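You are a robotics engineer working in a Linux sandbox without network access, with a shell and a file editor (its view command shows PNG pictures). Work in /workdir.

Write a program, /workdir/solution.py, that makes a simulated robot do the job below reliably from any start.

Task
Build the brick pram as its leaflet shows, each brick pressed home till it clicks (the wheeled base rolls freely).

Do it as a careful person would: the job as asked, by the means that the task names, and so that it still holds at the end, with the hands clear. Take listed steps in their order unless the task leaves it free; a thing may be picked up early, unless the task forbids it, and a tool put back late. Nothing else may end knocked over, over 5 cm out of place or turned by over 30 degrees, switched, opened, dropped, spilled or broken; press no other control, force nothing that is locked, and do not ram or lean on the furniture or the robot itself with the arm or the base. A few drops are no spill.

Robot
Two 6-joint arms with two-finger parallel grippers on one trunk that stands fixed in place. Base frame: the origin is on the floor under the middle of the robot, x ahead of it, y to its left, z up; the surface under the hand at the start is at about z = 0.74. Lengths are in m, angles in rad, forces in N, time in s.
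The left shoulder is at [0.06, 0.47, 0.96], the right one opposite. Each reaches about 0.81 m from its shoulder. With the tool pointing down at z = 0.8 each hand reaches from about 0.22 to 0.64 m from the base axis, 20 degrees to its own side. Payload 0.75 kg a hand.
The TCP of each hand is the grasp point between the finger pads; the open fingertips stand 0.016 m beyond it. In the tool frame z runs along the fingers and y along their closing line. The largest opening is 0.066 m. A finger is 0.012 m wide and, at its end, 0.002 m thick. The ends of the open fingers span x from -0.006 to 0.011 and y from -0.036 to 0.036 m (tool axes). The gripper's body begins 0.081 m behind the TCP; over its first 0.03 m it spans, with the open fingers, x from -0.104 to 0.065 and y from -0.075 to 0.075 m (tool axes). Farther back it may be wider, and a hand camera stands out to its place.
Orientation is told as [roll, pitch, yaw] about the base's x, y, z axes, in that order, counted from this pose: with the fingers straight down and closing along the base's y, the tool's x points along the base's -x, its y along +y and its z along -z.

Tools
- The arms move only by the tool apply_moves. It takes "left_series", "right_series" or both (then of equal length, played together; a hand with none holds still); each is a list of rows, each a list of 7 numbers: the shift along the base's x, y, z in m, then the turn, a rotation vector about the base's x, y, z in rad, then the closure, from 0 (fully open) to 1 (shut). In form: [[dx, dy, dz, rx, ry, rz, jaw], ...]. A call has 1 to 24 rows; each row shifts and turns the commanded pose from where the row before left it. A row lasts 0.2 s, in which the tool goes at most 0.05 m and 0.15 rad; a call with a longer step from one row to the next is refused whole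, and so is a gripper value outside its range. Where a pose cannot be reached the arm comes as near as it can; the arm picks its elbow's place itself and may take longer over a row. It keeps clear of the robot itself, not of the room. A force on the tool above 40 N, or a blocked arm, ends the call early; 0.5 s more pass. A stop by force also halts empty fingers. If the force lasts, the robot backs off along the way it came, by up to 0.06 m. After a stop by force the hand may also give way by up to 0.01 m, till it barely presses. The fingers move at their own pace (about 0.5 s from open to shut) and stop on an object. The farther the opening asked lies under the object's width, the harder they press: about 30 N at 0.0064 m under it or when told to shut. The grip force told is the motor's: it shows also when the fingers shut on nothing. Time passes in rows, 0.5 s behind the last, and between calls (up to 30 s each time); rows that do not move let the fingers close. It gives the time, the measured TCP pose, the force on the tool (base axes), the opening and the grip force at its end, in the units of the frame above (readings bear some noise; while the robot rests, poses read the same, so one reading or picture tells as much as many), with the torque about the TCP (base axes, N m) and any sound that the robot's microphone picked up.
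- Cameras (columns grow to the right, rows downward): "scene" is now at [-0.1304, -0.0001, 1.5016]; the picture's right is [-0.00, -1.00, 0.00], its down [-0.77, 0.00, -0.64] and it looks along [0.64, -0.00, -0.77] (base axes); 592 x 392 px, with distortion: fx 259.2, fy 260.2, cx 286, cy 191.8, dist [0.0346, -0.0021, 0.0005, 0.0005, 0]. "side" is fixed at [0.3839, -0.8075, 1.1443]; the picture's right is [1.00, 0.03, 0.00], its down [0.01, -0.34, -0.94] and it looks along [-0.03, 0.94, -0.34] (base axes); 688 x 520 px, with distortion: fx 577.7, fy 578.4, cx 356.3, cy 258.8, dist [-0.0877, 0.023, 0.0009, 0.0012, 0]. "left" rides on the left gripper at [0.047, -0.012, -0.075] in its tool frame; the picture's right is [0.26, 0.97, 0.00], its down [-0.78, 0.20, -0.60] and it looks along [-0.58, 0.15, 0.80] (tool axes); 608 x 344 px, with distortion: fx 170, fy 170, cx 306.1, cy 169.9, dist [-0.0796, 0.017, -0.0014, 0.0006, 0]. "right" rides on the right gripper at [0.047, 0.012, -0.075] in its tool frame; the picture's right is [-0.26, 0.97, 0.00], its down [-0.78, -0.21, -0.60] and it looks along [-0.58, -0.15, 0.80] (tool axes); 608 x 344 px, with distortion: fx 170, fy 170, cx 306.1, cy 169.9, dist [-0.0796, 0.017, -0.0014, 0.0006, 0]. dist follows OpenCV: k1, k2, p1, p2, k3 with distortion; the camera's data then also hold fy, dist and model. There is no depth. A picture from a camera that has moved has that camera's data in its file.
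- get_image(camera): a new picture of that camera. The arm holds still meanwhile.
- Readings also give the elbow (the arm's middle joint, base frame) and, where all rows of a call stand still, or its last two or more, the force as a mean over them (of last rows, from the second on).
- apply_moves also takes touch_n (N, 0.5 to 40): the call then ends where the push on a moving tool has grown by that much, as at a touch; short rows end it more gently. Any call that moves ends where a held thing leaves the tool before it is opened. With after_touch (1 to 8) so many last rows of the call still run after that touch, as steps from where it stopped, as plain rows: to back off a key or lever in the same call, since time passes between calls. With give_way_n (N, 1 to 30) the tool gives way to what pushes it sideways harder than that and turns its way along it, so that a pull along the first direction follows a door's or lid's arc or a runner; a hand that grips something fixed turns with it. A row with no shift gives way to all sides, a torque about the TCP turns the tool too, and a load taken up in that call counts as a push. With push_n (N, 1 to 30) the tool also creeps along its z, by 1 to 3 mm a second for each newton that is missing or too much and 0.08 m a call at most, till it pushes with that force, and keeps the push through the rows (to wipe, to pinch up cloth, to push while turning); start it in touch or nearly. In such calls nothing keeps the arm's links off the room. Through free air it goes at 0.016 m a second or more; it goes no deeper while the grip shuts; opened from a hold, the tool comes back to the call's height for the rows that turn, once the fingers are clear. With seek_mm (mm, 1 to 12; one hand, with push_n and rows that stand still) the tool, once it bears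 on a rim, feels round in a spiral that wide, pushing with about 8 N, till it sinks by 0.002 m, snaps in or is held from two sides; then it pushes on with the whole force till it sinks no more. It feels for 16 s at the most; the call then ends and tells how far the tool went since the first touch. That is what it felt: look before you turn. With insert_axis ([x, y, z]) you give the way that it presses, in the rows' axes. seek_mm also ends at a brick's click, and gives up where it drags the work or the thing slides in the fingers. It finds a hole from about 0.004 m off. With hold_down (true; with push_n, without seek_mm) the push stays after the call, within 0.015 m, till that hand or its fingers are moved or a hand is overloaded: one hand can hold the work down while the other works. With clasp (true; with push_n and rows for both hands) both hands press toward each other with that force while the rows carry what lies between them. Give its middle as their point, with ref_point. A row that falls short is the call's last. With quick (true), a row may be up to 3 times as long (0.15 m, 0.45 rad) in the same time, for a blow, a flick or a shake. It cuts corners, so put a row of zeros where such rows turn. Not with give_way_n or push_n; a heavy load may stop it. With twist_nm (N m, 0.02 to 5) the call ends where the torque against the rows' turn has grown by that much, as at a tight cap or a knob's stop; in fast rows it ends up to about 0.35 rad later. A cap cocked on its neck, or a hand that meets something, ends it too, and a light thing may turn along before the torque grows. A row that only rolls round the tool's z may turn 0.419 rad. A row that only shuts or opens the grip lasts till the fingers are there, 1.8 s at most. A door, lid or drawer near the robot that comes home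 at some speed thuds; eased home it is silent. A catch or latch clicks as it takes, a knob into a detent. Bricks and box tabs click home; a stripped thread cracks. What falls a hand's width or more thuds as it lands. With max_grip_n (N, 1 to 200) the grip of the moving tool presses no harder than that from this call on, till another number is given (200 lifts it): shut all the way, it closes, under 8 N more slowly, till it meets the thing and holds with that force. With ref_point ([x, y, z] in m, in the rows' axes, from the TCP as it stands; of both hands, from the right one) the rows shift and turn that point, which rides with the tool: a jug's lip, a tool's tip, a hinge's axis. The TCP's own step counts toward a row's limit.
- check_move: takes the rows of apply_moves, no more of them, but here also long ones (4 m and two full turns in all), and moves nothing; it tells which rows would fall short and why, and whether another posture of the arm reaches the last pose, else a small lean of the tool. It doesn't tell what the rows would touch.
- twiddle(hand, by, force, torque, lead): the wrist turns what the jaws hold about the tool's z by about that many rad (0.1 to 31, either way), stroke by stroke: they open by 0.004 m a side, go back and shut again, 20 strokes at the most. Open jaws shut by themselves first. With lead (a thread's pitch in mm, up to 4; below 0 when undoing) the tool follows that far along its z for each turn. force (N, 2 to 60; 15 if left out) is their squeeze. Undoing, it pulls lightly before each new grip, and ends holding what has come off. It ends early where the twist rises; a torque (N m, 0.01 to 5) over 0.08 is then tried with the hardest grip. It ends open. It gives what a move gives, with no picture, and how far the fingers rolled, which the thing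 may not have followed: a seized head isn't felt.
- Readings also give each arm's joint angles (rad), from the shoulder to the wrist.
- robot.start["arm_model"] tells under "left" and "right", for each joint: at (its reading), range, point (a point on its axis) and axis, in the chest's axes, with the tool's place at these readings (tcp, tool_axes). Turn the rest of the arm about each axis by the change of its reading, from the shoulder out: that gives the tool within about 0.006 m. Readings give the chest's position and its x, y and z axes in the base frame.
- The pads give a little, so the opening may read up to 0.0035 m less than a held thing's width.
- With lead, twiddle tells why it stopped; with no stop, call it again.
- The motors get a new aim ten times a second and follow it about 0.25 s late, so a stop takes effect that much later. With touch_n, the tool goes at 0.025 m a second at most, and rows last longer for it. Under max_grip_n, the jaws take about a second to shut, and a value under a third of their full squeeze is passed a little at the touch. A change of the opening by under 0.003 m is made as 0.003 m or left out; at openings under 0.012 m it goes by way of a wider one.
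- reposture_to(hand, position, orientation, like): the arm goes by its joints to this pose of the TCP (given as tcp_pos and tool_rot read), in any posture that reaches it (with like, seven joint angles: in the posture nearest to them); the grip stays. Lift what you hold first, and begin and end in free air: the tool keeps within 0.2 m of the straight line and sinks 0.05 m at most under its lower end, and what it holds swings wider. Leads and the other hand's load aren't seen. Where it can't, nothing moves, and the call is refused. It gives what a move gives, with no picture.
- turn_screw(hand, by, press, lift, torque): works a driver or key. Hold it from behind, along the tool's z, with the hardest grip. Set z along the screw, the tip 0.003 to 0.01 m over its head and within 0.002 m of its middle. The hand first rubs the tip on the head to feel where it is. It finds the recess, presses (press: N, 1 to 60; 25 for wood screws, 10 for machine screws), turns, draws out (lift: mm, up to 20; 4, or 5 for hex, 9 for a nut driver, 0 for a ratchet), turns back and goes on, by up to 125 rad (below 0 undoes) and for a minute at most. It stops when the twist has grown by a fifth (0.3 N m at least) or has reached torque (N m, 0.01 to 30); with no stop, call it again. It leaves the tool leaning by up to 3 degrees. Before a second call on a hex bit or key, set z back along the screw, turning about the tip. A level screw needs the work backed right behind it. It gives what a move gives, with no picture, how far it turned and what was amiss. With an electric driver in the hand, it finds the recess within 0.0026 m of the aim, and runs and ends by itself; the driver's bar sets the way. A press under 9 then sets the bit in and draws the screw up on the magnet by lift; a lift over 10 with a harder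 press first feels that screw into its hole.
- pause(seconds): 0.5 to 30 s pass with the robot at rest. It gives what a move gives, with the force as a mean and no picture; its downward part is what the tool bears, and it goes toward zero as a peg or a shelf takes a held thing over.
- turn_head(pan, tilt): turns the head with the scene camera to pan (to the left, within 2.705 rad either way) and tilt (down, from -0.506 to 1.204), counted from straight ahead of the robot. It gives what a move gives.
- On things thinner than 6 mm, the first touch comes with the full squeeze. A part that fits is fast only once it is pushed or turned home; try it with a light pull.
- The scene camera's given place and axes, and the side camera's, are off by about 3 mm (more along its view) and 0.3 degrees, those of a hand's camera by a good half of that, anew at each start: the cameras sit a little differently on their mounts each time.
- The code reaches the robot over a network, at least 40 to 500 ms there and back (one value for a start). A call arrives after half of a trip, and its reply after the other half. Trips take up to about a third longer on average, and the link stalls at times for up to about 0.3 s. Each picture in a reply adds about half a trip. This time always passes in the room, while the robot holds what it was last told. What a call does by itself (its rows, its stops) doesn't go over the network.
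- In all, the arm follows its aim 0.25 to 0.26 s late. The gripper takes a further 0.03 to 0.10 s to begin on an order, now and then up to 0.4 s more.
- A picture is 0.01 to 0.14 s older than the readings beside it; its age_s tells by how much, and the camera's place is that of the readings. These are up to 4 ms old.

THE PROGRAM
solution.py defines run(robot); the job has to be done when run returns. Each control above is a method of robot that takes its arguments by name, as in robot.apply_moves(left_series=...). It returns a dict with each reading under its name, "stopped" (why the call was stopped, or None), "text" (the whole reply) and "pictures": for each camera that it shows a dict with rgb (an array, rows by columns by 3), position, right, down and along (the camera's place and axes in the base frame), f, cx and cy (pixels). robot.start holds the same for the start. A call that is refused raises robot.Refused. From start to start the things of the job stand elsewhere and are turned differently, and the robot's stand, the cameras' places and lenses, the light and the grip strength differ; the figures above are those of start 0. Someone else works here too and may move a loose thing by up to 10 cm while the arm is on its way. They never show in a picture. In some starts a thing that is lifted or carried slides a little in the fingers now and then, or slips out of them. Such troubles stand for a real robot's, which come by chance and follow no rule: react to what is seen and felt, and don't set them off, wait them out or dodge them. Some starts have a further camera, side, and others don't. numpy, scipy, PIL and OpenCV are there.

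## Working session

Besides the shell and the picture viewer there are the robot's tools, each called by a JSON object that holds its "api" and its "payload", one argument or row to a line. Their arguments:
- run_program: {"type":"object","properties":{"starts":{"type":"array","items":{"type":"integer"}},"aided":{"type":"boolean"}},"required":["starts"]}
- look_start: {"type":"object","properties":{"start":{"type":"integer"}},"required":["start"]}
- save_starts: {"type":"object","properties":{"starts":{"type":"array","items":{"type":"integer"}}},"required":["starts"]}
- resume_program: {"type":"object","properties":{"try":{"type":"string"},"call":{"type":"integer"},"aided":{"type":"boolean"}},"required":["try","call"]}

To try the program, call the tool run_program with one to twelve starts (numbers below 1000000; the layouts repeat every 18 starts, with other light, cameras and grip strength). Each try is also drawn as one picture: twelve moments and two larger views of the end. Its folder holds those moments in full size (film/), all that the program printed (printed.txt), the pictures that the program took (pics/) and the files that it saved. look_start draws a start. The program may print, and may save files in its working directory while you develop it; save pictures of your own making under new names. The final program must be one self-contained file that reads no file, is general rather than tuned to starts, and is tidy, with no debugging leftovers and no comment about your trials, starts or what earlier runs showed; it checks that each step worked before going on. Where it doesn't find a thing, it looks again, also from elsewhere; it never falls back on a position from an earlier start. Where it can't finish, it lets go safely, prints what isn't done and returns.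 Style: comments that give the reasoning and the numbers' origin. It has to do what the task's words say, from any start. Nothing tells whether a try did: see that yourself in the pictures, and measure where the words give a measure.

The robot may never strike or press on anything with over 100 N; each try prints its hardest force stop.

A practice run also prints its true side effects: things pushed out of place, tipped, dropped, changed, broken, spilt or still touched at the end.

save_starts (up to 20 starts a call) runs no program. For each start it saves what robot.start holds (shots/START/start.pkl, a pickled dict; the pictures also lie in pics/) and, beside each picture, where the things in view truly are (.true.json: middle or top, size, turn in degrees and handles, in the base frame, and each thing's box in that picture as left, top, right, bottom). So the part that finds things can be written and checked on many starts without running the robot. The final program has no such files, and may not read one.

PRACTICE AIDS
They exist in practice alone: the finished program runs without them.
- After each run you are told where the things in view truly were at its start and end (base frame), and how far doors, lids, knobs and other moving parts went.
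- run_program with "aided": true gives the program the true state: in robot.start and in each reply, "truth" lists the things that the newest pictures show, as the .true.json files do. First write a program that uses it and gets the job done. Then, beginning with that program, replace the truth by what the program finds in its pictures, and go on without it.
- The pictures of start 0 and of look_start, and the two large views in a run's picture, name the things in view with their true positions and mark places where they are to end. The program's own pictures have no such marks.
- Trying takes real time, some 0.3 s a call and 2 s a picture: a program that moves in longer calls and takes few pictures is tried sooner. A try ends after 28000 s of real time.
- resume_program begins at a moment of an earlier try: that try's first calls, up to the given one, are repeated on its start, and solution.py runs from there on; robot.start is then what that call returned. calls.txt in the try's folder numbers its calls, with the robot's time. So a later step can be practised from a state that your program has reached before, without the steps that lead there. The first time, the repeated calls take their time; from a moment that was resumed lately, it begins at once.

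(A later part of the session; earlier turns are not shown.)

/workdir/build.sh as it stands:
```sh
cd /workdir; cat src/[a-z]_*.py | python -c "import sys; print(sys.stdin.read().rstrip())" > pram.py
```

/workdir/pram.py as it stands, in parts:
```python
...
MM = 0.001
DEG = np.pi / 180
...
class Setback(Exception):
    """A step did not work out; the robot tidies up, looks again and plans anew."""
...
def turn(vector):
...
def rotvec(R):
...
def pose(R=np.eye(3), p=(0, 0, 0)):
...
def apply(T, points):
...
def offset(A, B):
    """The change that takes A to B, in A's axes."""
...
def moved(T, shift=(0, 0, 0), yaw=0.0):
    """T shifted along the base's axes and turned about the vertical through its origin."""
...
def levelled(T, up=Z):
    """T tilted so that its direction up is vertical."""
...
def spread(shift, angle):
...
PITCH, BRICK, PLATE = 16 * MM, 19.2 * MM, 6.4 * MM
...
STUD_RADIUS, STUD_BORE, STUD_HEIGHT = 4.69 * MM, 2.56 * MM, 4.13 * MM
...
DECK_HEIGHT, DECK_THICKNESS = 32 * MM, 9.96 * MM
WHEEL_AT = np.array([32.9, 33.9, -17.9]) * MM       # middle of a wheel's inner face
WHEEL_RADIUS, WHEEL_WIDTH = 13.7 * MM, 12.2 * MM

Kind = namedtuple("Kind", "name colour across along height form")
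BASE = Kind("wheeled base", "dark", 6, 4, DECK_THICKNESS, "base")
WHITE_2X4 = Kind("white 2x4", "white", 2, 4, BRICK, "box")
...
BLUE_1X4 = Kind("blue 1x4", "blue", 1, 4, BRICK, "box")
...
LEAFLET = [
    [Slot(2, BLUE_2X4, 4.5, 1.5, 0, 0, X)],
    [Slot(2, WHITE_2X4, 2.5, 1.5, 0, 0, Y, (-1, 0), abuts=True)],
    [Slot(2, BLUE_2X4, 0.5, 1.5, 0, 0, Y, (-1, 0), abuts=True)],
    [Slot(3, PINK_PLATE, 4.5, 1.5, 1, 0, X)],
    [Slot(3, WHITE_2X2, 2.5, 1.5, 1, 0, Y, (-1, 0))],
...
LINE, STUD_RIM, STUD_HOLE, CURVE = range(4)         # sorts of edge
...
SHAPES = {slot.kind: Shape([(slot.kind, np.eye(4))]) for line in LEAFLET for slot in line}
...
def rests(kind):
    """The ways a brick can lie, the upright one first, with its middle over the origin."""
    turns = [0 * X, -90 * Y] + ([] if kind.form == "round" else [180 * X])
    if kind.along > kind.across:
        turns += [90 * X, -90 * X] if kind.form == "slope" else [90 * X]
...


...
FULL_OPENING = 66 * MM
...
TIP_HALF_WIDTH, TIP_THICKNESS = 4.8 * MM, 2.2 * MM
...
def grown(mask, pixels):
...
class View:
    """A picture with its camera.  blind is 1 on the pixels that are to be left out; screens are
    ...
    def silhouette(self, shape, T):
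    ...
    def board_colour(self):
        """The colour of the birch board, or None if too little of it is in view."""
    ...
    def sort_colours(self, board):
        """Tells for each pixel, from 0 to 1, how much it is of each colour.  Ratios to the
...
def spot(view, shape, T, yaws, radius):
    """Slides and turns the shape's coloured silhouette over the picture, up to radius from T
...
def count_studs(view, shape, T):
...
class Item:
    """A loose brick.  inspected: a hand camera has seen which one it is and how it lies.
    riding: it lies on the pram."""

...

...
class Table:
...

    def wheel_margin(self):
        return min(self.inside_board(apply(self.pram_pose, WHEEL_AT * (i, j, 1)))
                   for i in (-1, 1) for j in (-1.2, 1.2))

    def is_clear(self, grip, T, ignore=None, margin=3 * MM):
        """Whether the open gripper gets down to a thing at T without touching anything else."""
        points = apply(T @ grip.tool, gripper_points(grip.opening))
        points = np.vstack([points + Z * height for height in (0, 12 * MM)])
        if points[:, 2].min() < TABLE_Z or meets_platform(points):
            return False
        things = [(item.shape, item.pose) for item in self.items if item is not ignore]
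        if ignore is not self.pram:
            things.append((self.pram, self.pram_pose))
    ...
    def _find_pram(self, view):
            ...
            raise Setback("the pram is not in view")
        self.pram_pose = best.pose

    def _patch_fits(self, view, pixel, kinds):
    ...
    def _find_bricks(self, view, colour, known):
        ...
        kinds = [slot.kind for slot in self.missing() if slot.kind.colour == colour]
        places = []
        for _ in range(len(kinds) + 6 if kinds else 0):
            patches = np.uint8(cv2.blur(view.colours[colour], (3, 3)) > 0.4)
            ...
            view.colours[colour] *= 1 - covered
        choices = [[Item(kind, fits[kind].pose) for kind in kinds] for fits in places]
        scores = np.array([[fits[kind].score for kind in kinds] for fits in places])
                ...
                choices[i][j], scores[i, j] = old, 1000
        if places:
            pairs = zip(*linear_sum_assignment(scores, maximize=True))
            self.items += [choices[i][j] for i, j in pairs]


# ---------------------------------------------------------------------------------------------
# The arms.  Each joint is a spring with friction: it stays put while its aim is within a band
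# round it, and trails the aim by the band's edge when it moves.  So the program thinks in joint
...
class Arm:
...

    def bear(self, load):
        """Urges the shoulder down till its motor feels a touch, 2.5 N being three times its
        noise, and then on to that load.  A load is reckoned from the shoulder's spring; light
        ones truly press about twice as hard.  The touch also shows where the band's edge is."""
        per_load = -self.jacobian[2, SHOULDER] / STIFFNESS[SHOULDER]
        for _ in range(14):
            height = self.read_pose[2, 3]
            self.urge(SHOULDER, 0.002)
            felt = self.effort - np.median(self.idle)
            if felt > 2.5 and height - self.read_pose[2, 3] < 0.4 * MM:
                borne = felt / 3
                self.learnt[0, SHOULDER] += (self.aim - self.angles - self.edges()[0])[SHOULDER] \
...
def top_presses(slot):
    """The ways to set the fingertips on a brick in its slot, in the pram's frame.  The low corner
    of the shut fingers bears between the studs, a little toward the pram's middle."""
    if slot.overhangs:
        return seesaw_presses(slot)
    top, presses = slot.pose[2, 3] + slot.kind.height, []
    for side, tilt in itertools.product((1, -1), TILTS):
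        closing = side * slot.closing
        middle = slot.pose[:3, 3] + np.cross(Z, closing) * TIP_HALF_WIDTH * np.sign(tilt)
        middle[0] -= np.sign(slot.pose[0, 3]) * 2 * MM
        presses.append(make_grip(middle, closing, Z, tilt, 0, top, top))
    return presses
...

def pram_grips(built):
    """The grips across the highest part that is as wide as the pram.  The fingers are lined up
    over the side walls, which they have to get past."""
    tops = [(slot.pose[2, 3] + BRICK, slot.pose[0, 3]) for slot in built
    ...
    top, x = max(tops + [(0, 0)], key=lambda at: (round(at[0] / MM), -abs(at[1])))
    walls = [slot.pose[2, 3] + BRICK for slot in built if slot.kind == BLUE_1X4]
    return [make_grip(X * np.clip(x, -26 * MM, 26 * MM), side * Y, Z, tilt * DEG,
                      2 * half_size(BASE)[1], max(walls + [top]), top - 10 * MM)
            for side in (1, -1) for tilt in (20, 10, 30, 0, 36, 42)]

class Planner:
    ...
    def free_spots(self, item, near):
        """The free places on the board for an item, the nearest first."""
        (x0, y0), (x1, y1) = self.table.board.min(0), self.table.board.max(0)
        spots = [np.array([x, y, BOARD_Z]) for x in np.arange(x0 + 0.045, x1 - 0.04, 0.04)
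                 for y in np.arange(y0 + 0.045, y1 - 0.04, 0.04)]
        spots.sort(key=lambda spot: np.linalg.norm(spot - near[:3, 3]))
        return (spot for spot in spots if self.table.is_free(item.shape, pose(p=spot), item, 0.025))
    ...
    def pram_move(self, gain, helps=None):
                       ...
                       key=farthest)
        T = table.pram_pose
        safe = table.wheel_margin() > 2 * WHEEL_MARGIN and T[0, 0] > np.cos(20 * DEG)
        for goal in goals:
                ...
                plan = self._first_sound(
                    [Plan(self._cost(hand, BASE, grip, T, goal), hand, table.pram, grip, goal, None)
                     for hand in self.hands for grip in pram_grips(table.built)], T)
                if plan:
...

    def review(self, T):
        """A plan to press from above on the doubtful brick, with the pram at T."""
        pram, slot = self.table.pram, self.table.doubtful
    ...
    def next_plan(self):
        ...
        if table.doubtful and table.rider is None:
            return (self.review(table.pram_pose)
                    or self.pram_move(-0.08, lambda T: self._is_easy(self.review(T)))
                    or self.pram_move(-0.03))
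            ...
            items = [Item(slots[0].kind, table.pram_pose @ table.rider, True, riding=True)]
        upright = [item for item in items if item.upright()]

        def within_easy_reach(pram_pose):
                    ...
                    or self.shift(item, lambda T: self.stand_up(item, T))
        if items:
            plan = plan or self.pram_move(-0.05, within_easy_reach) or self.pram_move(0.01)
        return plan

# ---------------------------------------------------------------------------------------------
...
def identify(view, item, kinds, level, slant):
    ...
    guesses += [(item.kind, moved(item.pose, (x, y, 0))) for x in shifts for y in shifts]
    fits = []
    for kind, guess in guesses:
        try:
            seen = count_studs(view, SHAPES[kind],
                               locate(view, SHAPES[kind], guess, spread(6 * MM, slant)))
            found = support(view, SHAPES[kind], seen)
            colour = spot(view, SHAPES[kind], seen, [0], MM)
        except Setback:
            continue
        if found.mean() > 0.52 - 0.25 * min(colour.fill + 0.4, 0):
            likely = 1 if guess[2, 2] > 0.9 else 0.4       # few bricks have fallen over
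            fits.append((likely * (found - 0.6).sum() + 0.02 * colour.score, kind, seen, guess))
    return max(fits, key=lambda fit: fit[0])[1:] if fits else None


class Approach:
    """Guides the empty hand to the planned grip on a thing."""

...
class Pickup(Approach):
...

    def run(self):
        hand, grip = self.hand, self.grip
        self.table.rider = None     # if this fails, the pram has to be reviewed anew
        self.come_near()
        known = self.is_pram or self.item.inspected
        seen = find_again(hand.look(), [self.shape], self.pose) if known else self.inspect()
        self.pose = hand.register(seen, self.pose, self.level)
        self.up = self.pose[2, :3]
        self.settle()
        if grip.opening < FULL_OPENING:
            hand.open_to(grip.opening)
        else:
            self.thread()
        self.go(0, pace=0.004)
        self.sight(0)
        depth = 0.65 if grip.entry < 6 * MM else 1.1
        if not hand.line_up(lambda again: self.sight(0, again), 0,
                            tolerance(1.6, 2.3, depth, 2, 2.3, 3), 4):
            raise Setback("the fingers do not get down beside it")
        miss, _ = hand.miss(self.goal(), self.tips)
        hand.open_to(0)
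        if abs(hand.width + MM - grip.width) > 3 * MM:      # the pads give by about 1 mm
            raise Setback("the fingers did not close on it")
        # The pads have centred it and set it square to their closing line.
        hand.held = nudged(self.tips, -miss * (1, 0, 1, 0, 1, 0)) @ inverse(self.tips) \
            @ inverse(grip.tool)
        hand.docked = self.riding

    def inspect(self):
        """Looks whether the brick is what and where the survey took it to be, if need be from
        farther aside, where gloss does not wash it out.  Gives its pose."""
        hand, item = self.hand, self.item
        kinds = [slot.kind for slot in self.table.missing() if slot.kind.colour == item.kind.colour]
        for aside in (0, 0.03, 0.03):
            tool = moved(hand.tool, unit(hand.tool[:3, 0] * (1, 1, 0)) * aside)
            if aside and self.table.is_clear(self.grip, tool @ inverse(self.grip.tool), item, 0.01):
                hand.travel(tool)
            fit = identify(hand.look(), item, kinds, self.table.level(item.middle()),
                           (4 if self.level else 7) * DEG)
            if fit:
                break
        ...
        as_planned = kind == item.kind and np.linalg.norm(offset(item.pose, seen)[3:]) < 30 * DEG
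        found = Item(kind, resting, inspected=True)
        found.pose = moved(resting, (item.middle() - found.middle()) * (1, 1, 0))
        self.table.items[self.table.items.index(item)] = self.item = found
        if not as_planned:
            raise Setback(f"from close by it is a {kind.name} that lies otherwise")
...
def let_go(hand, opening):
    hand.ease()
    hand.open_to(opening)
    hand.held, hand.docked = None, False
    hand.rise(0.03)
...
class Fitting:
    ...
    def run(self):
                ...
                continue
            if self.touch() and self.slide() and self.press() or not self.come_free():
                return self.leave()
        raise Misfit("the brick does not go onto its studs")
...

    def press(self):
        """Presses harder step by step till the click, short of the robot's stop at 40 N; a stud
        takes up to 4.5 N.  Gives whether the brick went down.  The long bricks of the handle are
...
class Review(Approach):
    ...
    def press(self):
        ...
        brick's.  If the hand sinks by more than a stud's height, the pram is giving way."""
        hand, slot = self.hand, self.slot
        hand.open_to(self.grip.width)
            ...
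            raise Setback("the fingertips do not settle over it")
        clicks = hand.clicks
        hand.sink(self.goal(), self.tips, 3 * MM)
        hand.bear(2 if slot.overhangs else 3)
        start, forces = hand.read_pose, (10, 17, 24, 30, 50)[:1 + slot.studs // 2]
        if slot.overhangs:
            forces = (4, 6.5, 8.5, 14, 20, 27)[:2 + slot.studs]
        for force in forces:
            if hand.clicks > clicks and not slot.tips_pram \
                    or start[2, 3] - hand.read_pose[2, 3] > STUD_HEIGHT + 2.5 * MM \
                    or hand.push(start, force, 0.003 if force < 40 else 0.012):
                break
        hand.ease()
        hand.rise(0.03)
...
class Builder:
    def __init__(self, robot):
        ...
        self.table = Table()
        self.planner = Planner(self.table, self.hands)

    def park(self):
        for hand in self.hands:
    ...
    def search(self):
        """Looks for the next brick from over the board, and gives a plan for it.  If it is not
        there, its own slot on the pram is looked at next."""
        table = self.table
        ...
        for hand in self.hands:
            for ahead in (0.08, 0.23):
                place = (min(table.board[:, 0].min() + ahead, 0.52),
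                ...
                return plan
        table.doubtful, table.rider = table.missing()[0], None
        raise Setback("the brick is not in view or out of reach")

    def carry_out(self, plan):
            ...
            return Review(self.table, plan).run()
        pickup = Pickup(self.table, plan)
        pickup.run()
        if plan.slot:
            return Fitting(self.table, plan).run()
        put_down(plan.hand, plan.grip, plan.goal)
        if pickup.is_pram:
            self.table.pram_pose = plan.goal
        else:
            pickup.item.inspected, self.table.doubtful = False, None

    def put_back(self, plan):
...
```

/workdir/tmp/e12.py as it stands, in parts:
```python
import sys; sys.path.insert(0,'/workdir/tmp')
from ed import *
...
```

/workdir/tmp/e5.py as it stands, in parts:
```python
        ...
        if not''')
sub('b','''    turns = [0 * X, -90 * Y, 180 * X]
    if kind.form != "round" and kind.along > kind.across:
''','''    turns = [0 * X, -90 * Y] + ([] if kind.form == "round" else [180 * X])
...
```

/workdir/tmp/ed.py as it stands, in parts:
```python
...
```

```bash
cd /workdir; cat > tmp/e13.py <<'EOF'
import sys; sys.path.insert(0,'/workdir/tmp')
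from ed import *
# rests
sub('b','''    turns = [0 * X, -90 * Y] + ([] if kind.form == "round" else [180 * X])
''','''    turns = [0 * X, -90 * Y, 180 * X]
''')
# identify
between('h','''    fits = []
    for kind, guess in guesses:
        try:''','''    return max(fits, key=lambda fit: fit[0])[1:] if fits''','''    fits = []
    for kind, guess in guesses:
        shape, upright = SHAPES[kind], guess[2, 2] > 0.9
        sigma = spread(6 * MM, slant) + np.r_[0, 0, 0, np.abs(guess[2, :2]) * 5 * DEG, 0]
        try:
            seen = count_studs(view, shape, locate(view, shape, guess, sigma))
            found, holes = support(view, shape, seen), support(view, shape, seen, [STUD_HOLE])
            colour = spot(view, shape, seen, [0], MM)
        except Setback:
            continue
        # The holes in the studs of an upright brick show plainly, unless it is black.
        if upright and kind.colour != "dark" and (holes - 0.6).sum() < 0:
            continue
        if found.mean() > 0.52 - 0.25 * min(colour.fill + 0.4, 0):
            likely = 1 if upright else 0.4      # few bricks have fallen over
            fits.append((likely * (found - 0.6).sum() + 0.02 * colour.score, kind, seen, guess))
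''')
sub('h','''        known = self.is_pram or self.item.inspected
        seen = find_again(hand.look(), [self.shape], self.pose) if known else self.inspect()
''','''        seen = self.recognise() if self.is_pram or self.item.inspected else self.inspect()
''')
sub('h','''    def inspect(self):
        """Looks whether''','''    def recognise(self):
        """Gives the pose of the pram or of a brick that has been inspected.  That holds for one
        try, since the fingers may upset it."""
        if not self.is_pram:
            self.item.inspected = False
        view, shapes = self.hand.look(), self.table.pram_shapes() if self.is_pram else [self.shape]
        seen = find_again(view, shapes, self.pose)
        self.shape = max(shapes, key=lambda shape: (support(view, shape, seen) - 0.5).sum())
        return seen

    def inspect(self):
        """Looks whether''')
sub('h','''        found = Item(kind, resting, inspected=True)
        found.pose = moved(resting, (item.middle() - found.middle()) * (1, 1, 0))
        self.table.items[self.table.items.index(item)] = self.item = found
''','''        found = self.item = Item(kind, resting, inspected=not as_planned)
        found.pose = moved(resting, (item.middle() - found.middle()) * (1, 1, 0))
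        self.table.items = [found] + [other for other in self.table.items if other is not item]
''')
sub('i','''        pickup = Pickup(self.table, plan)
        pickup.run()
''','''        Pickup(self.table, plan).run()
''')
sub('i','''        if pickup.is_pram:
            self.table.pram_pose = plan.goal
        else:
            pickup.item.inspected, self.table.doubtful = False, None
''','''        if plan.item is self.table.pram:
            self.table.pram_pose = plan.goal
        else:
            self.table.doubtful = None
''')
sub('d','''    """A loose brick.  inspected: a hand camera has seen which one it is and how it lies.
    riding: it lies on the pram."""''','''    """A loose brick.  inspected: a hand camera has seen which one it is and how it lies, and
    that overrules the scene camera.  riding: it lies on the pram."""''')
sub('d','''        places = []
        for _ in range(len(kinds) + 6''','''        for item in known:
            if item.inspected and item.kind in kinds:
                kinds.remove(item.kind)
                self.items.append(item)
                view.colours[colour] *= 1 - grown(view.silhouette(item.shape, item.pose), 3)
        places = []
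        for _ in range(len(kinds) + 6''')
between('d','''        choices = [[Item(kind''',None,'''        if places:
            scores = [[fits[kind].score for kind in kinds] for fits in places]
            self.items += [Item(kinds[j], places[i][kinds[j]].pose)
                           for i, j in zip(*linear_sum_assignment(scores, maximize=True))]


''')
# pram on its wheels
sub('d','''    def wheel_margin(self):
        return min(self.inside_board(apply(self.pram_pose, WHEEL_AT * (i, j, 1)))
                   for i in (-1, 1) for j in (-1.2, 1.2))
''','''    def wheel_margin(self):
        return min(map(self.inside_board, apply(self.pram_pose, TREADS)))

    def on_wheels(self, T):
        """The pram's pose T, set down on its wheels, which may have rolled off the board."""
        T = levelled(T)
        heights = [BOARD_Z if self.inside_board(tread) > -5 * MM else TABLE_Z
                   for tread in apply(T, TREADS)]
        along, across, T[2, 3] = np.linalg.lstsq(np.c_[TREADS[:, :2], np.ones(4)], heights,
                                                 rcond=None)[0]
        return T @ pose(turn((across, -along, 0))) @ pose(p=Z * DECK_HEIGHT)
''')
sub('d','''        self.pram_pose = best.pose
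''','''        self.pram_pose = self.on_wheels(best.pose)
''')
sub('b','''WHEEL_RADIUS, WHEEL_WIDTH = 13.7 * MM, 12.2 * MM
''','''WHEEL_RADIUS, WHEEL_WIDTH = 13.7 * MM, 12.2 * MM
TREADS = np.array([(i * WHEEL_AT[0], j * (WHEEL_AT[1] + WHEEL_WIDTH / 2), -DECK_HEIGHT)
                   for i in (-1, 1) for j in (-1, 1)])      # where the wheels touch the ground
''')
# presses
sub('g','''    """The ways to set the fingertips on a brick in its slot, in the pram's frame.  The low corner
    of the shut fingers bears between the studs, a little toward the pram's middle."""''','''    """The ways to set the fingertips on a brick in its slot, in the pram's frame.  The low corner
    of the shut fingers bears between the studs, well inside the axles."""''')
sub('g','''        closing = side * slot.closing
        middle = slot.pose[:3, 3] + np.cross(Z, closing) * TIP_HALF_WIDTH * np.sign(tilt)
        middle[0] -= np.sign(slot.pose[0, 3]) * 2 * MM
''','''        closing = side * (X if slot.slim else Y)
        middle = slot.pose[:3, 3] + np.cross(Z, closing) * TIP_HALF_WIDTH * np.sign(tilt)
        middle[0] = middle[0] - slot.pose[0, 3] + np.clip(slot.pose[0, 3], -29.5 * MM, 29.5 * MM)
''')
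sub('g','''        middle = slot.pose[:3, 3] + np.cross(Z, closing) * TIP_HALF_WIDTH * np.sign(tilt)
        middle[0] = middle[0] - slot.pose[0, 3] + np.clip(slot.pose[0, 3], -29.5 * MM, 29.5 * MM)
''','''        middle = corner + np.cross(Z, closing) * TIP_HALF_WIDTH * np.sign(tilt)
''')
sub('g','''    top, presses = slot.pose[2, 3] + slot.kind.height, []
''','''    corner = np.clip(slot.pose[:3, 3], -29.5 * MM, 29.5 * MM)
    top, presses = slot.pose[2, 3] + slot.kind.height, []
''')
sub('g','''def pram_grips(built):
    """The grips across the highest part that is as wide as the pram.  The fingers are lined up
    over the side walls, which they have to get past."""''','''def pram_grips(built, doubtful):
    """The grips across the highest part that is as wide as the pram.  The fingers are lined up
    over the side walls and over any brick in doubt, which they have to get past."""''')
sub('g','''    walls = [slot.pose[2, 3] + BRICK for slot in built if slot.kind == BLUE_1X4]
''','''    walls = [slot.pose[2, 3] + BRICK for slot in built if slot.kind == BLUE_1X4]
    if doubtful and abs(doubtful.pose[0, 3] - x) < 2.5 * PITCH:
        walls.append(doubtful.pose[2, 3] + BRICK)
''')
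sub('g','''                     for hand in self.hands for grip in pram_grips(table.built)], T)''','''                     for hand in self.hands for grip in pram_grips(table.built, table.doubtful)], T)''')
sub('g','''        """The free places on the board for an item, the nearest first."""''','''        """The free places on the board for an item, the nearest first.  The lane in which the
        pram rolls is left out; the pram would also hide a brick there."""''')
sub('g','''                 for y in np.arange(y0 + 0.045, y1 - 0.04, 0.04)]
''','''                 for y in np.arange(y0 + 0.045, y1 - 0.04, 0.04) if abs(y) > 0.1]
''')
sub('g','''    def review(self, T):
''','''    def pram_aside(self):
        """A plan to uncover what lies behind the pram."""
        y = self.table.pram_pose[1, 3]
        return self.pram_move(-1, lambda T: abs(T[1, 3] - y) > 4 * PITCH)

    def review(self, T):
''')
sub('g','''            return (self.review(table.pram_pose)
''','''            return (table.wheel_margin() < WHEEL_MARGIN and self.pram_move(0)
                    or self.review(table.pram_pose)
''')
sub('g','''        upright = [item for item in items if item.upright()]
''','''        if not items:
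            return None
        upright = [item for item in items if item.upright()]
''')
sub('g','''        if items:
            plan = plan or self.pram_move(-0.05, within_easy_reach) or self.pram_move(0.01)
        return plan
''','''        return plan or self.pram_move(-0.05, within_easy_reach) or self.pram_move(0.01)
''')
sub('i','''        there, its own slot on the pram is looked at next."""''','''        there, it is sought by turns behind the pram and in its own slot."""''')
sub('i','''for ahead in (0.08, 0.23):''','''for ahead in (0.04, 0.16):''')
sub('i','''        table.doubtful, table.rider = table.missing()[0], None
''','''        self.vain_searches += 1
        plan = self.vain_searches % 2 and self.planner.pram_aside()
        if plan:
            return plan
        table.doubtful, table.rider = table.missing()[0], None
''')
sub('i','''        self.planner = Planner(self.table, self.hands)
''','''        self.planner = Planner(self.table, self.hands)
        self.vain_searches = 0
''')
# review press
sub('h','''            self.press()
            brick = self.find_brick()''','''            self.press(brick[2, 3] > STUD_HEIGHT / 4)
            brick = self.find_brick()''')
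between('h','''    def press(self):
        """The last push on a big brick''','''        hand, slot = self.hand, self.slot''','''    def press(self, stands_high):
        """A big brick that stands high gets a last push that is quick enough to get past the
        robot's stop at 40 N, and ends at 50 N.  The handle's long bricks get every push, as a click
        there may be a lower brick's.  A hand that sinks below the seat has something giving way."""
''')
between('h','''        clicks = hand.clicks
        hand.sink(self.goal(), self.tips, 3 * MM)''','''        hand.ease()
        hand.rise(0.03)
        hand.open_to(FULL''','''        clicks = hand.clicks
        floor = hand.read_pose[2, 3] - hand.miss(self.goal(), self.tips)[0][2] - 3.5 * MM
        hand.sink(self.goal(), self.tips, 3 * MM)
        hand.bear(2 if slot.overhangs else 3, floor)
        start, forces = hand.read_pose, (10, 17, 24, 30, 50)[:min(slot.studs // 2, 3 + stands_high) + 1]
        if slot.overhangs:
            forces = (4, 6.5, 8.5, 14, 20, 27)[:2 + slot.studs]
        for force in forces:
            if hand.clicks > clicks and not slot.tips_pram or hand.read_pose[2, 3] < floor \\
                    or hand.push(start, force, 0.003 if force < 40 else 0.012):
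                break
''')
sub('h','''        start, forces = hand.read_pose, (10, 17, 24, 30, 50)[:min(slot.studs // 2, 3 + stands_high) + 1]
''','''        start, forces = hand.read_pose, ((10, 17, 24, 30) + (50,) * stands_high)[:1 + slot.studs // 2]
''')
sub('e','''    def bear(self, load):''','''    def bear(self, load, floor=0.0):''')
sub('e','''        ones truly press about twice as hard.  The touch also shows where the band's edge is."""''','''        ones truly press about twice as hard.  The touch also shows where the band's edge is.  It
        gives up where the TCP reads lower than floor."""''')
sub('e','''            height = self.read_pose[2, 3]
            self.urge(SHOULDER, 0.002)
''','''            height = self.read_pose[2, 3]
            if height < floor:
                return
            self.urge(SHOULDER, 0.002)
''')
EOF
python3 tmp/e13.py && sh build.sh && awk 'length>100' pram.py; grep -n "stands_high" pram.py; python3 - <<'EOF'
import re,glob,pickle,numpy as np
# how far below the goal the review's fingers get by the readings when all is well
for run in sorted(glob.glob('/workdir/runs/044_start*')):
    txt=open(run+'/trace.txt').read()
    for b in re.split(r'(?m)^(?=  survey)',txt):
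        m=re.search(r'== call (\d+).*?: (\w+) wheeled base -> \[(.*?)\]',b)
        if not m or 'push' not in b: continue
        pk=re.findall(r'pick\s+\S+\s+\S+\s+(\S+)',b)[-1]; n=len(re.findall(r'urge',b)); d=re.findall(r'drift \S+ \S+ (\S+)',b)
        z=re.findall(r'find_brick\s+\S+\s+\S+\s+(\S+)',b)
        if float(m[3].split()[0])>35: print(run[-2:],m[1],m[3].split(),'over',pk,'urges',n,'drift',d,'z',z)
EOF
```

```text
        start, forces = hand.read_pose, ((10, 17, 24, 30) + (50,) * stands_high)[:1 + slot.studs // 2]
2205:    def press(self, stands_high):
2220:        start, forces = hand.read_pose, ((10, 17, 24, 30) + (50,) * stands_high)[:1 + slot.studs // 2]
55 850 ['40.', '0.', '57.6'] over 6.23 urges 4 drift ['-0.7', '-1.1', '-1.2', '-1.6'] z ['2.93', '0.26']
55 986 ['40.', '0.', '76.8'] over 7.12 urges 7 drift ['-2.2', '-2.7', '-3.7', '-3.7', '-3.9', '-4.1'] z ['1.29', '-0.47']
56 983 ['40.', '0.', '57.6'] over 6.35 urges 14 drift ['-7.0'] z ['3.13', '2.14']
59 837 ['40.', '0.', '57.6'] over 7.19 urges 7 drift ['-1.6', '-1.8', '-1.8', '-1.9'] z ['3.12', '0.13']
59 1201 ['40.', '0.', '76.8'] over 8.10 urges 4 drift ['-0.1', '-2.1', '-2.8', '-3.1', '-3.6', '-4.2'] z ['0.22', '-0.09']
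63 1112 ['40.', '0.', '57.6'] over 7.47 urges 2 drift ['-2.5', '-2.8', '-3.0', '-2.8'] z ['2.16', '-0.00']
63 1186 ['40.', '0.', '76.8'] over 8.04 urges 6 drift ['-0.4', '-2.5', '-2.6', '-3.8', '-3.9', '-3.9'] z ['3.17', '-0.06']
64 953 ['40.', '0.', '57.6'] over 6.93 urges 12 drift ['-0.8', '-0.9', '-1.0', '-1.1'] z ['1.29', '-0.18']
64 984 ['40.', '0.', '57.6'] over 5.50 urges 4 drift ['-0.1', '-0.6', '-0.6', '-0.7'] z ['-0.18', '-0.10']
64 1090 ['40.', '0.', '76.8'] over 7.87 urges 5 drift ['-1.0', '-2.4', '-2.4', '-3.3', '-3.4', '-3.5'] z ['2.41', '0.00']
65 1076 ['40.', '0.', '57.6'] over 7.24 urges 9 drift ['-0.5', '-0.6', '-0.7', '-0.7'] z ['0.14', '-0.05']
65 1170 ['40.', '0.', '76.8'] over 5.36 urges 2 drift ['-2.0', '-2.2', '-2.5', '-3.4', '-8.3'] z ['3.14', '0.16']
65 1190 ['40.', '0.', '76.8'] over 5.71 urges 5 drift ['-0.1', '-0.4', '-0.7', '-0.8', '-1.0', '-1.2'] z ['0.23', '0.06']
68 896 ['40.', '0.', '57.6'] over 6.87 urges 9 drift ['-0.1', '-0.8', '-0.8', '-0.8'] z ['0.86', '0.10']
68 972 ['40.', '0.', '76.8'] over 8.40 urges 8 drift ['-1.4', '-2.1', '-2.4', '-3.2', '-3.7', '-3.8'] z ['2.01', '0.27']
69 881 ['40.', '0.', '57.6'] over 6.81 urges 7 drift ['-1.1', '-1.3', '-1.3', '-1.4'] z ['1.75', '-0.42']
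69 1029 ['40.', '0.', '76.8'] over 6.14 urges 4 drift ['-0.6', '-1.5', '-2.1', '-3.6', '-3.7', '-3.9'] z ['2.04', '0.61']
```

```bash
cd /workdir; cat > tmp/e14.py <<'EOF'
import sys; sys.path.insert(0,'/workdir/tmp')
from ed import *
between('h','''    def run(self):
        table, hand = self.table, self.hand
        self.come_near()''',None,'''    def run(self):
        table, hand = self.table, self.hand
        self.come_near()
        brick, clicks, pops = self.find_brick(), hand.clicks, hand.pops
        firm = self.in_slot(brick) and self.press(brick[2, 3] > STUD_HEIGHT / 4)
        if self.in_slot(brick):
            brick = self.find_brick()
        # A brick whose click went unheard is flush and stays silent now.  A round one is seen up
        # to 1.6 mm too high, but cannot have stopped half way.
        flush = STUD_HEIGHT / (1.8 if hand.clicks > clicks or self.slot.studs == 1 else 2.5)
        if brick is None:
            table.doubtful = None
            raise Setback("it is not on the pram")
        if not self.in_slot(brick) or brick[2, 3] > flush:
            table.rider = self.slot.pose @ brick
        elif firm and hand.pops == pops:
            table.fill(self.slot)

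    def forces(self, stands_high):
        """A big brick that stands high gets a last push that is quick enough to get past the
        robot's stop at 40 N, and ends at 50 N."""
        if self.slot.overhangs:
            return (4, 6.5, 8.5, 14, 20, 27)[:2 + self.slot.studs]
        return ((10, 17, 24, 30) + ((50,) if stands_high else ()))[:1 + self.slot.studs // 2]

    def press(self, stands_high):
        """Presses till the click; the handle's long bricks get every push, as a click there may be
        a lower brick's.  Gives whether the pram bore it.  The fingers flex by 2 or 3 mm, so
        something is giving way if they read 5 mm too low."""
        hand, slot = self.hand, self.slot
        hand.open_to(self.grip.width)
        self.settle()
        limits = tolerance(1.2, 1, 1.5, 0.45, 2.3, 1.5) if slot.overhangs \\
            else tolerance(0.8, 0.9, 1.5, 2.3, 2.3, 3)
        if not hand.line_up(lambda again: self.sight(0, again), 7 * MM, limits, 5):
            raise Setback("the fingertips do not settle over it")
        clicks = hand.clicks
        floor = hand.read_pose[2, 3] - hand.miss(self.goal(), self.tips)[0][2] - 5 * MM
        hand.sink(self.goal(), self.tips, 3 * MM)
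        hand.bear(2 if slot.overhangs else 3, floor)
        start = hand.read_pose
        for force in self.forces(stands_high):
            if hand.clicks > clicks and not slot.tips_pram or hand.read_pose[2, 3] < floor \\
                    or hand.push(start, force, 0.003 if force < 40 else 0.012):
                break
        firm = hand.read_pose[2, 3] > floor
        hand.ease()
        hand.rise(0.03)
        hand.open_to(FULL_OPENING)
        return firm


''')
sub('g','''                    [Plan(self._cost(hand, BASE, grip, T, goal), hand, table.pram, grip, goal, None)
                     for hand in self.hands for grip in pram_grips(table.built, table.doubtful)], T)''','''                    [Plan(self._cost(hand, BASE, grip, T, goal), hand, table.pram, grip, goal, None)
                     for hand in self.hands for grip in grips], T)''')
sub('g','''        T = table.pram_pose
        safe =''','''        T, grips = table.pram_pose, pram_grips(table.built, table.doubtful)
        safe =''')
EOF
python3 tmp/e14.py && sh build.sh && awk 'length>100' pram.py; cat > tmp/tstr.py <<'EOF'
import sys,time; sys.path.insert(0,'/workdir/tmp')
from tstate import *
from ov import *
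import pram; pram.print=lambda *a:None
np.set_printoptions(precision=1,suppress=True)
run='runs/044_start60'
LOG=pickle.load(open(run+'/log.pkl','rb'))[0]
for call in (113,125,136,147,156,165,196,205,216,225,235):
    t,H,P=load(run,call); t.doubtful=LEAFLET[0][0]; t.survey(View(loadpic(run,call,'scene'))); p=P.next_plan()
    e=[e for k,e in LOG if k=='loc' and e['key']=='pram' and e['call']>call][0]
    v=viewof(run,e); v.sort_colours(v.board_colour())
    try:
        T=find_again(v,t.pram_shapes(),t.pram_pose); s='%s sup %s'%(np.r_[offset(t.pram_pose,T)[:3]*1e3,offset(t.pram_pose,T)[3:]/DEG],[round(float(support(v,sh,T).mean()),2) for sh in t.pram_shapes()])
    except Setback as x: s=str(x)
    print(call,t.pram_pose[:3,3]*1e3,rotvec(t.pram_pose[:3,:3])/DEG,'m%d'%(t.wheel_margin()*1e3),p and (p.hand.side,round(p.grip.tilt/DEG),str(p.slot),round(p.grip.entry*1e3)),s)
t,H,P=load('runs/044_start56',1078); print(P.next_plan(),P.pram_aside().goal[:3,3]*1e3)
EOF
python3 tmp/tstr.py; python3 tmp/tsurvey.py 2>&1 | tail -22 | cut -c1-150
```

```text
0 0.9s [ 0.227 -0.357] [0.556 0.406] 14/14 worst 7mm 10deg pram -8 2 0deg
1 1.0s [ 0.269 -0.412] [0.591 0.352] 14/14 worst 9mm 11deg pram -13 -1 -1deg
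2 0.8s [ 0.334 -0.358] [0.646 0.404] 14/14 worst 9mm 14deg pram -5 2 -2deg
3 0.7s [ 0.288 -0.409] [0.6   0.354] 14/14 worst 9mm 14deg pram 2 -0 0deg
4 0.8s [ 0.284 -0.404] [0.587 0.353] 14/14 worst 6mm 11deg pram -7 4 0deg
5 0.7s [ 0.334 -0.431] [0.645 0.334] 14/14 worst 11mm 11deg pram 4 -2 -2deg
6 0.7s [ 0.326 -0.303] [0.641 0.452] 14/14 worst 6mm 12deg pram -9 4 -3deg
7 0.6s [ 0.237 -0.458] [0.548 0.307] 14/14 worst 11mm 6deg pram -2 4 0deg
8 0.8s [ 0.229 -0.454] [0.531 0.301] 14/14 worst 10mm 6deg pram -12 2 0deg
9 0.7s [ 0.385 -0.361] [0.691 0.396] 14/14 worst 6mm 9deg pram -4 -3 0deg; blue 1x4->blue 1x4 d8 y18; white 2x4->white 2x4 d7 y17; white 2x2->black 1x
10 0.8s [ 0.333 -0.411] [0.647 0.357] 14/14 worst 8mm 7deg pram -3 2 0deg
11 0.7s [ 0.388 -0.419] [0.7   0.346] 14/14 worst 10mm 6deg pram -1 -5 0deg; white 2x2->white 2x2 d11 y-37; white 2x2->black 1x4 plate d122 y-16
12 0.8s [ 0.333 -0.351] [0.648 0.41 ] 14/14 worst 10mm 5deg pram -3 6 0deg
13 0.8s [ 0.286 -0.517] [0.595 0.243] 14/14 worst 9mm 3deg pram -3 -8 0deg
14 0.7s [ 0.33  -0.402] [0.643 0.354] 14/14 worst 11mm 8deg pram -5 3 0deg; pink 2x2 plate->pink 2x2 plate d7 y25; white 2x2->white 2x2 d7 y20; blue 2
15 0.8s [ 0.281 -0.33 ] [0.595 0.438] 14/14 worst 10mm 6deg pram 2 -2 0deg
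16 0.9s [ 0.283 -0.313] [0.587 0.442] 14/14 worst 10mm 11deg pram -8 -5 0deg
17 0.9s [ 0.248 -0.307] [0.58  0.462] 14/14 worst 13mm 5deg pram 7 6 1deg
```

```bash
cd /workdir; ls; cat build.sh mkdev.sh; cat tmp/tstr.py; cat tmp/tstate.py; wc -l src/*.py
```

```text
__pycache__
build.sh
mkdev.sh
pics
pram.py
runs
shots
solution.py
src
src_036
src_038
src_041
src_042
src_044
start0
tmp
cd /workdir; cat src/[a-z]_*.py | python -c "import sys; print(sys.stdin.read().rstrip())" > pram.py
# solution.py = pram.py + logging, self-contained
cd /workdir; sh build.sh
python3 - "$@" <<'P'
import re,sys
d=open('tmp/dev.py').read()
d=d[:d.index('def hover(')]
d=d.replace("sys.path.insert(0,'/workdir'); sys.path.insert(0,'/workdir/tmp')\n","").replace("import numpy as np, pram\nfrom pram import *\n","class _G:\n    def __getattr__(s,n): return globals()[n]\n    def __setattr__(s,n,v): globals()[n]=v\npram=_G()\n")
d=d.replace("def run(robot,","def devrun(robot,").replace("import tsurvey;","sys.path.insert(0,'/workdir/tmp'); import tsurvey;")
args=sys.argv[1] if len(sys.argv)>1 else "max_setbacks=12"
open('solution.py','w').write(open('pram.py').read()+"\n\n"+d+"\ndef run(robot): devrun(robot,%s)\n"%args)
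P
import sys,time; sys.path.insert(0,'/workdir/tmp')
from tstate import *
from ov import *
import pram; pram.print=lambda *a:None
np.set_printoptions(precision=1,suppress=True)
run='runs/044_start60'
LOG=pickle.load(open(run+'/log.pkl','rb'))[0]
for call in (113,125,136,147,156,165,196,205,216,225,235):
    t,H,P=load(run,call); t.doubtful=LEAFLET[0][0]; t.survey(View(loadpic(run,call,'scene'))); p=P.next_plan()
    e=[e for k,e in LOG if k=='loc' and e['key']=='pram' and e['call']>call][0]
    v=viewof(run,e); v.sort_colours(v.board_colour())
    try:
        T=find_again(v,t.pram_shapes(),t.pram_pose); s='%s sup %s'%(np.r_[offset(t.pram_pose,T)[:3]*1e3,offset(t.pram_pose,T)[3:]/DEG],[round(float(support(v,sh,T).mean()),2) for sh in t.pram_shapes()])
    except Setback as x: s=str(x)
    print(call,t.pram_pose[:3,3]*1e3,rotvec(t.pram_pose[:3,:3])/DEG,'m%d'%(t.wheel_margin()*1e3),p and (p.hand.side,round(p.grip.tilt/DEG),str(p.slot),round(p.grip.entry*1e3)),s)
t,H,P=load('runs/044_start56',1078); print(P.next_plan(),P.pram_aside().goal[:3,3]*1e3)
"""load(run,call) -> table,hands,planner as they were after that survey"""
import sys; sys.path.insert(0,'/workdir/tmp')
from tplan import *
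from ov import loadpic
def load(run,call):
    S=pickle.load(open(f'{run}/state_{call}.pkl','rb')); s=int(run.split('start')[1])%18
    r=R(); r.start=pickle.load(open(f'shots/{s}/start.pkl','rb')); H=[Hand(r,h) for h in('left','right')]
    t=Table()
    for i,j in S['built']: t.fill(LEAFLET[i][j])
    for i,j in S['doubt']: t.doubtful=LEAFLET[i][j]
    t.pram_pose=S['pram_pose']
    for h,d in zip(H,S['hands']): h.__dict__.update(d)
    t.survey(View(loadpic(run,call,'scene')))
    return t,H,Planner(t,H)
    92 src/a_head.py
   290 src/b_shapes.py
   293 src/c_vision.py
   230 src/d_survey.py
   271 src/e_arm.py
   117 src/f_hand.py
   307 src/g_plan.py
   638 src/h_skills.py
   118 src/i_main.py
  2356 total
```

```bash
cd /workdir; sh build.sh; sed -i 's/^import pram; pram.print=lambda \*a:None/import pram; pram.print=lambda *a:None; from builtins import print/' tmp/tstr.py; timeout 550 python3 tmp/tstr.py 2>&1 | tail -20
```

```text
113 [291.    7.8 776.3] [  5.   -5.2 -93. ] m-80 ('left', 30, 'None', 29) [ 5.2 -2.1 -8.4  0.3  2.3  4. ] sup [0.4, 0.44]
125 [291.    7.7 776.3] [  5.   -5.2 -93. ] m-80 ('left', 30, 'None', 29) [-1.4 17.  13.4  1.8 -0.1  4.7] sup [0.51, 0.25]
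136 [299.9   7.8 776.3] [  5.   -5.2 -93. ] m-71 ('left', 30, 'None', 29) [17.3  4.9  9.1  1.4  0.2  4.5] sup [0.46, 0.37]
147 [295.9 -18.1 774.1] [-3.1 -4.   2.9] m-70 ('left', 10, 'None', 29) [14.4 12.1  6.8  3.  -2.5 -5.8] sup [0.77, 0.88]
156 [288.1 -22.5 774.1] [   6.3   -2.8 -149. ] m-91 ('left', 42, 'None', 29) it is not where it was
165 [304.5 -22.9 776.3] [  4.8  -5.5 -97. ] m-68 ('left', 42, 'None', 29) [0.4 2.9 7.7 0.4 0.4 5.5] sup [0.47, 0.46]
196 [293.3 -16.7 774.1] [  0.4  -5.4 -71. ] m-86 ('left', 0, 'None', 29) it is not where it was
205 [309.  -31.3 776.3] [  5.   -5.2 -93. ] m-61 ('left', 20, 'None', 29) [-7.3 -4.5  2.4 -0.9  0.9  0.2] sup [0.47, 0.49]
216 [300.   -5.1 776.3] [  5.3  -4.7 -83. ] m-74 ('left', 30, 'None', 29) it is not where it was
225 [300.1  -9.8 776.3] [  5.5  -4.3 -77. ] m-76 ('left', 0, 'None', 29) [0.  2.5 4.8 1.4 0.9 8.2] sup [0.49, 0.29]
235 [295.8  -9.5 774.1] [ 2.9 -4.2 -9.1] m-73 ('left', 10, 'None', 29) [ 4.  24.3  2.2  1.5 -2.6 30.1] sup [0.67, 0.95]
None [405.8  75.  781. ]
```

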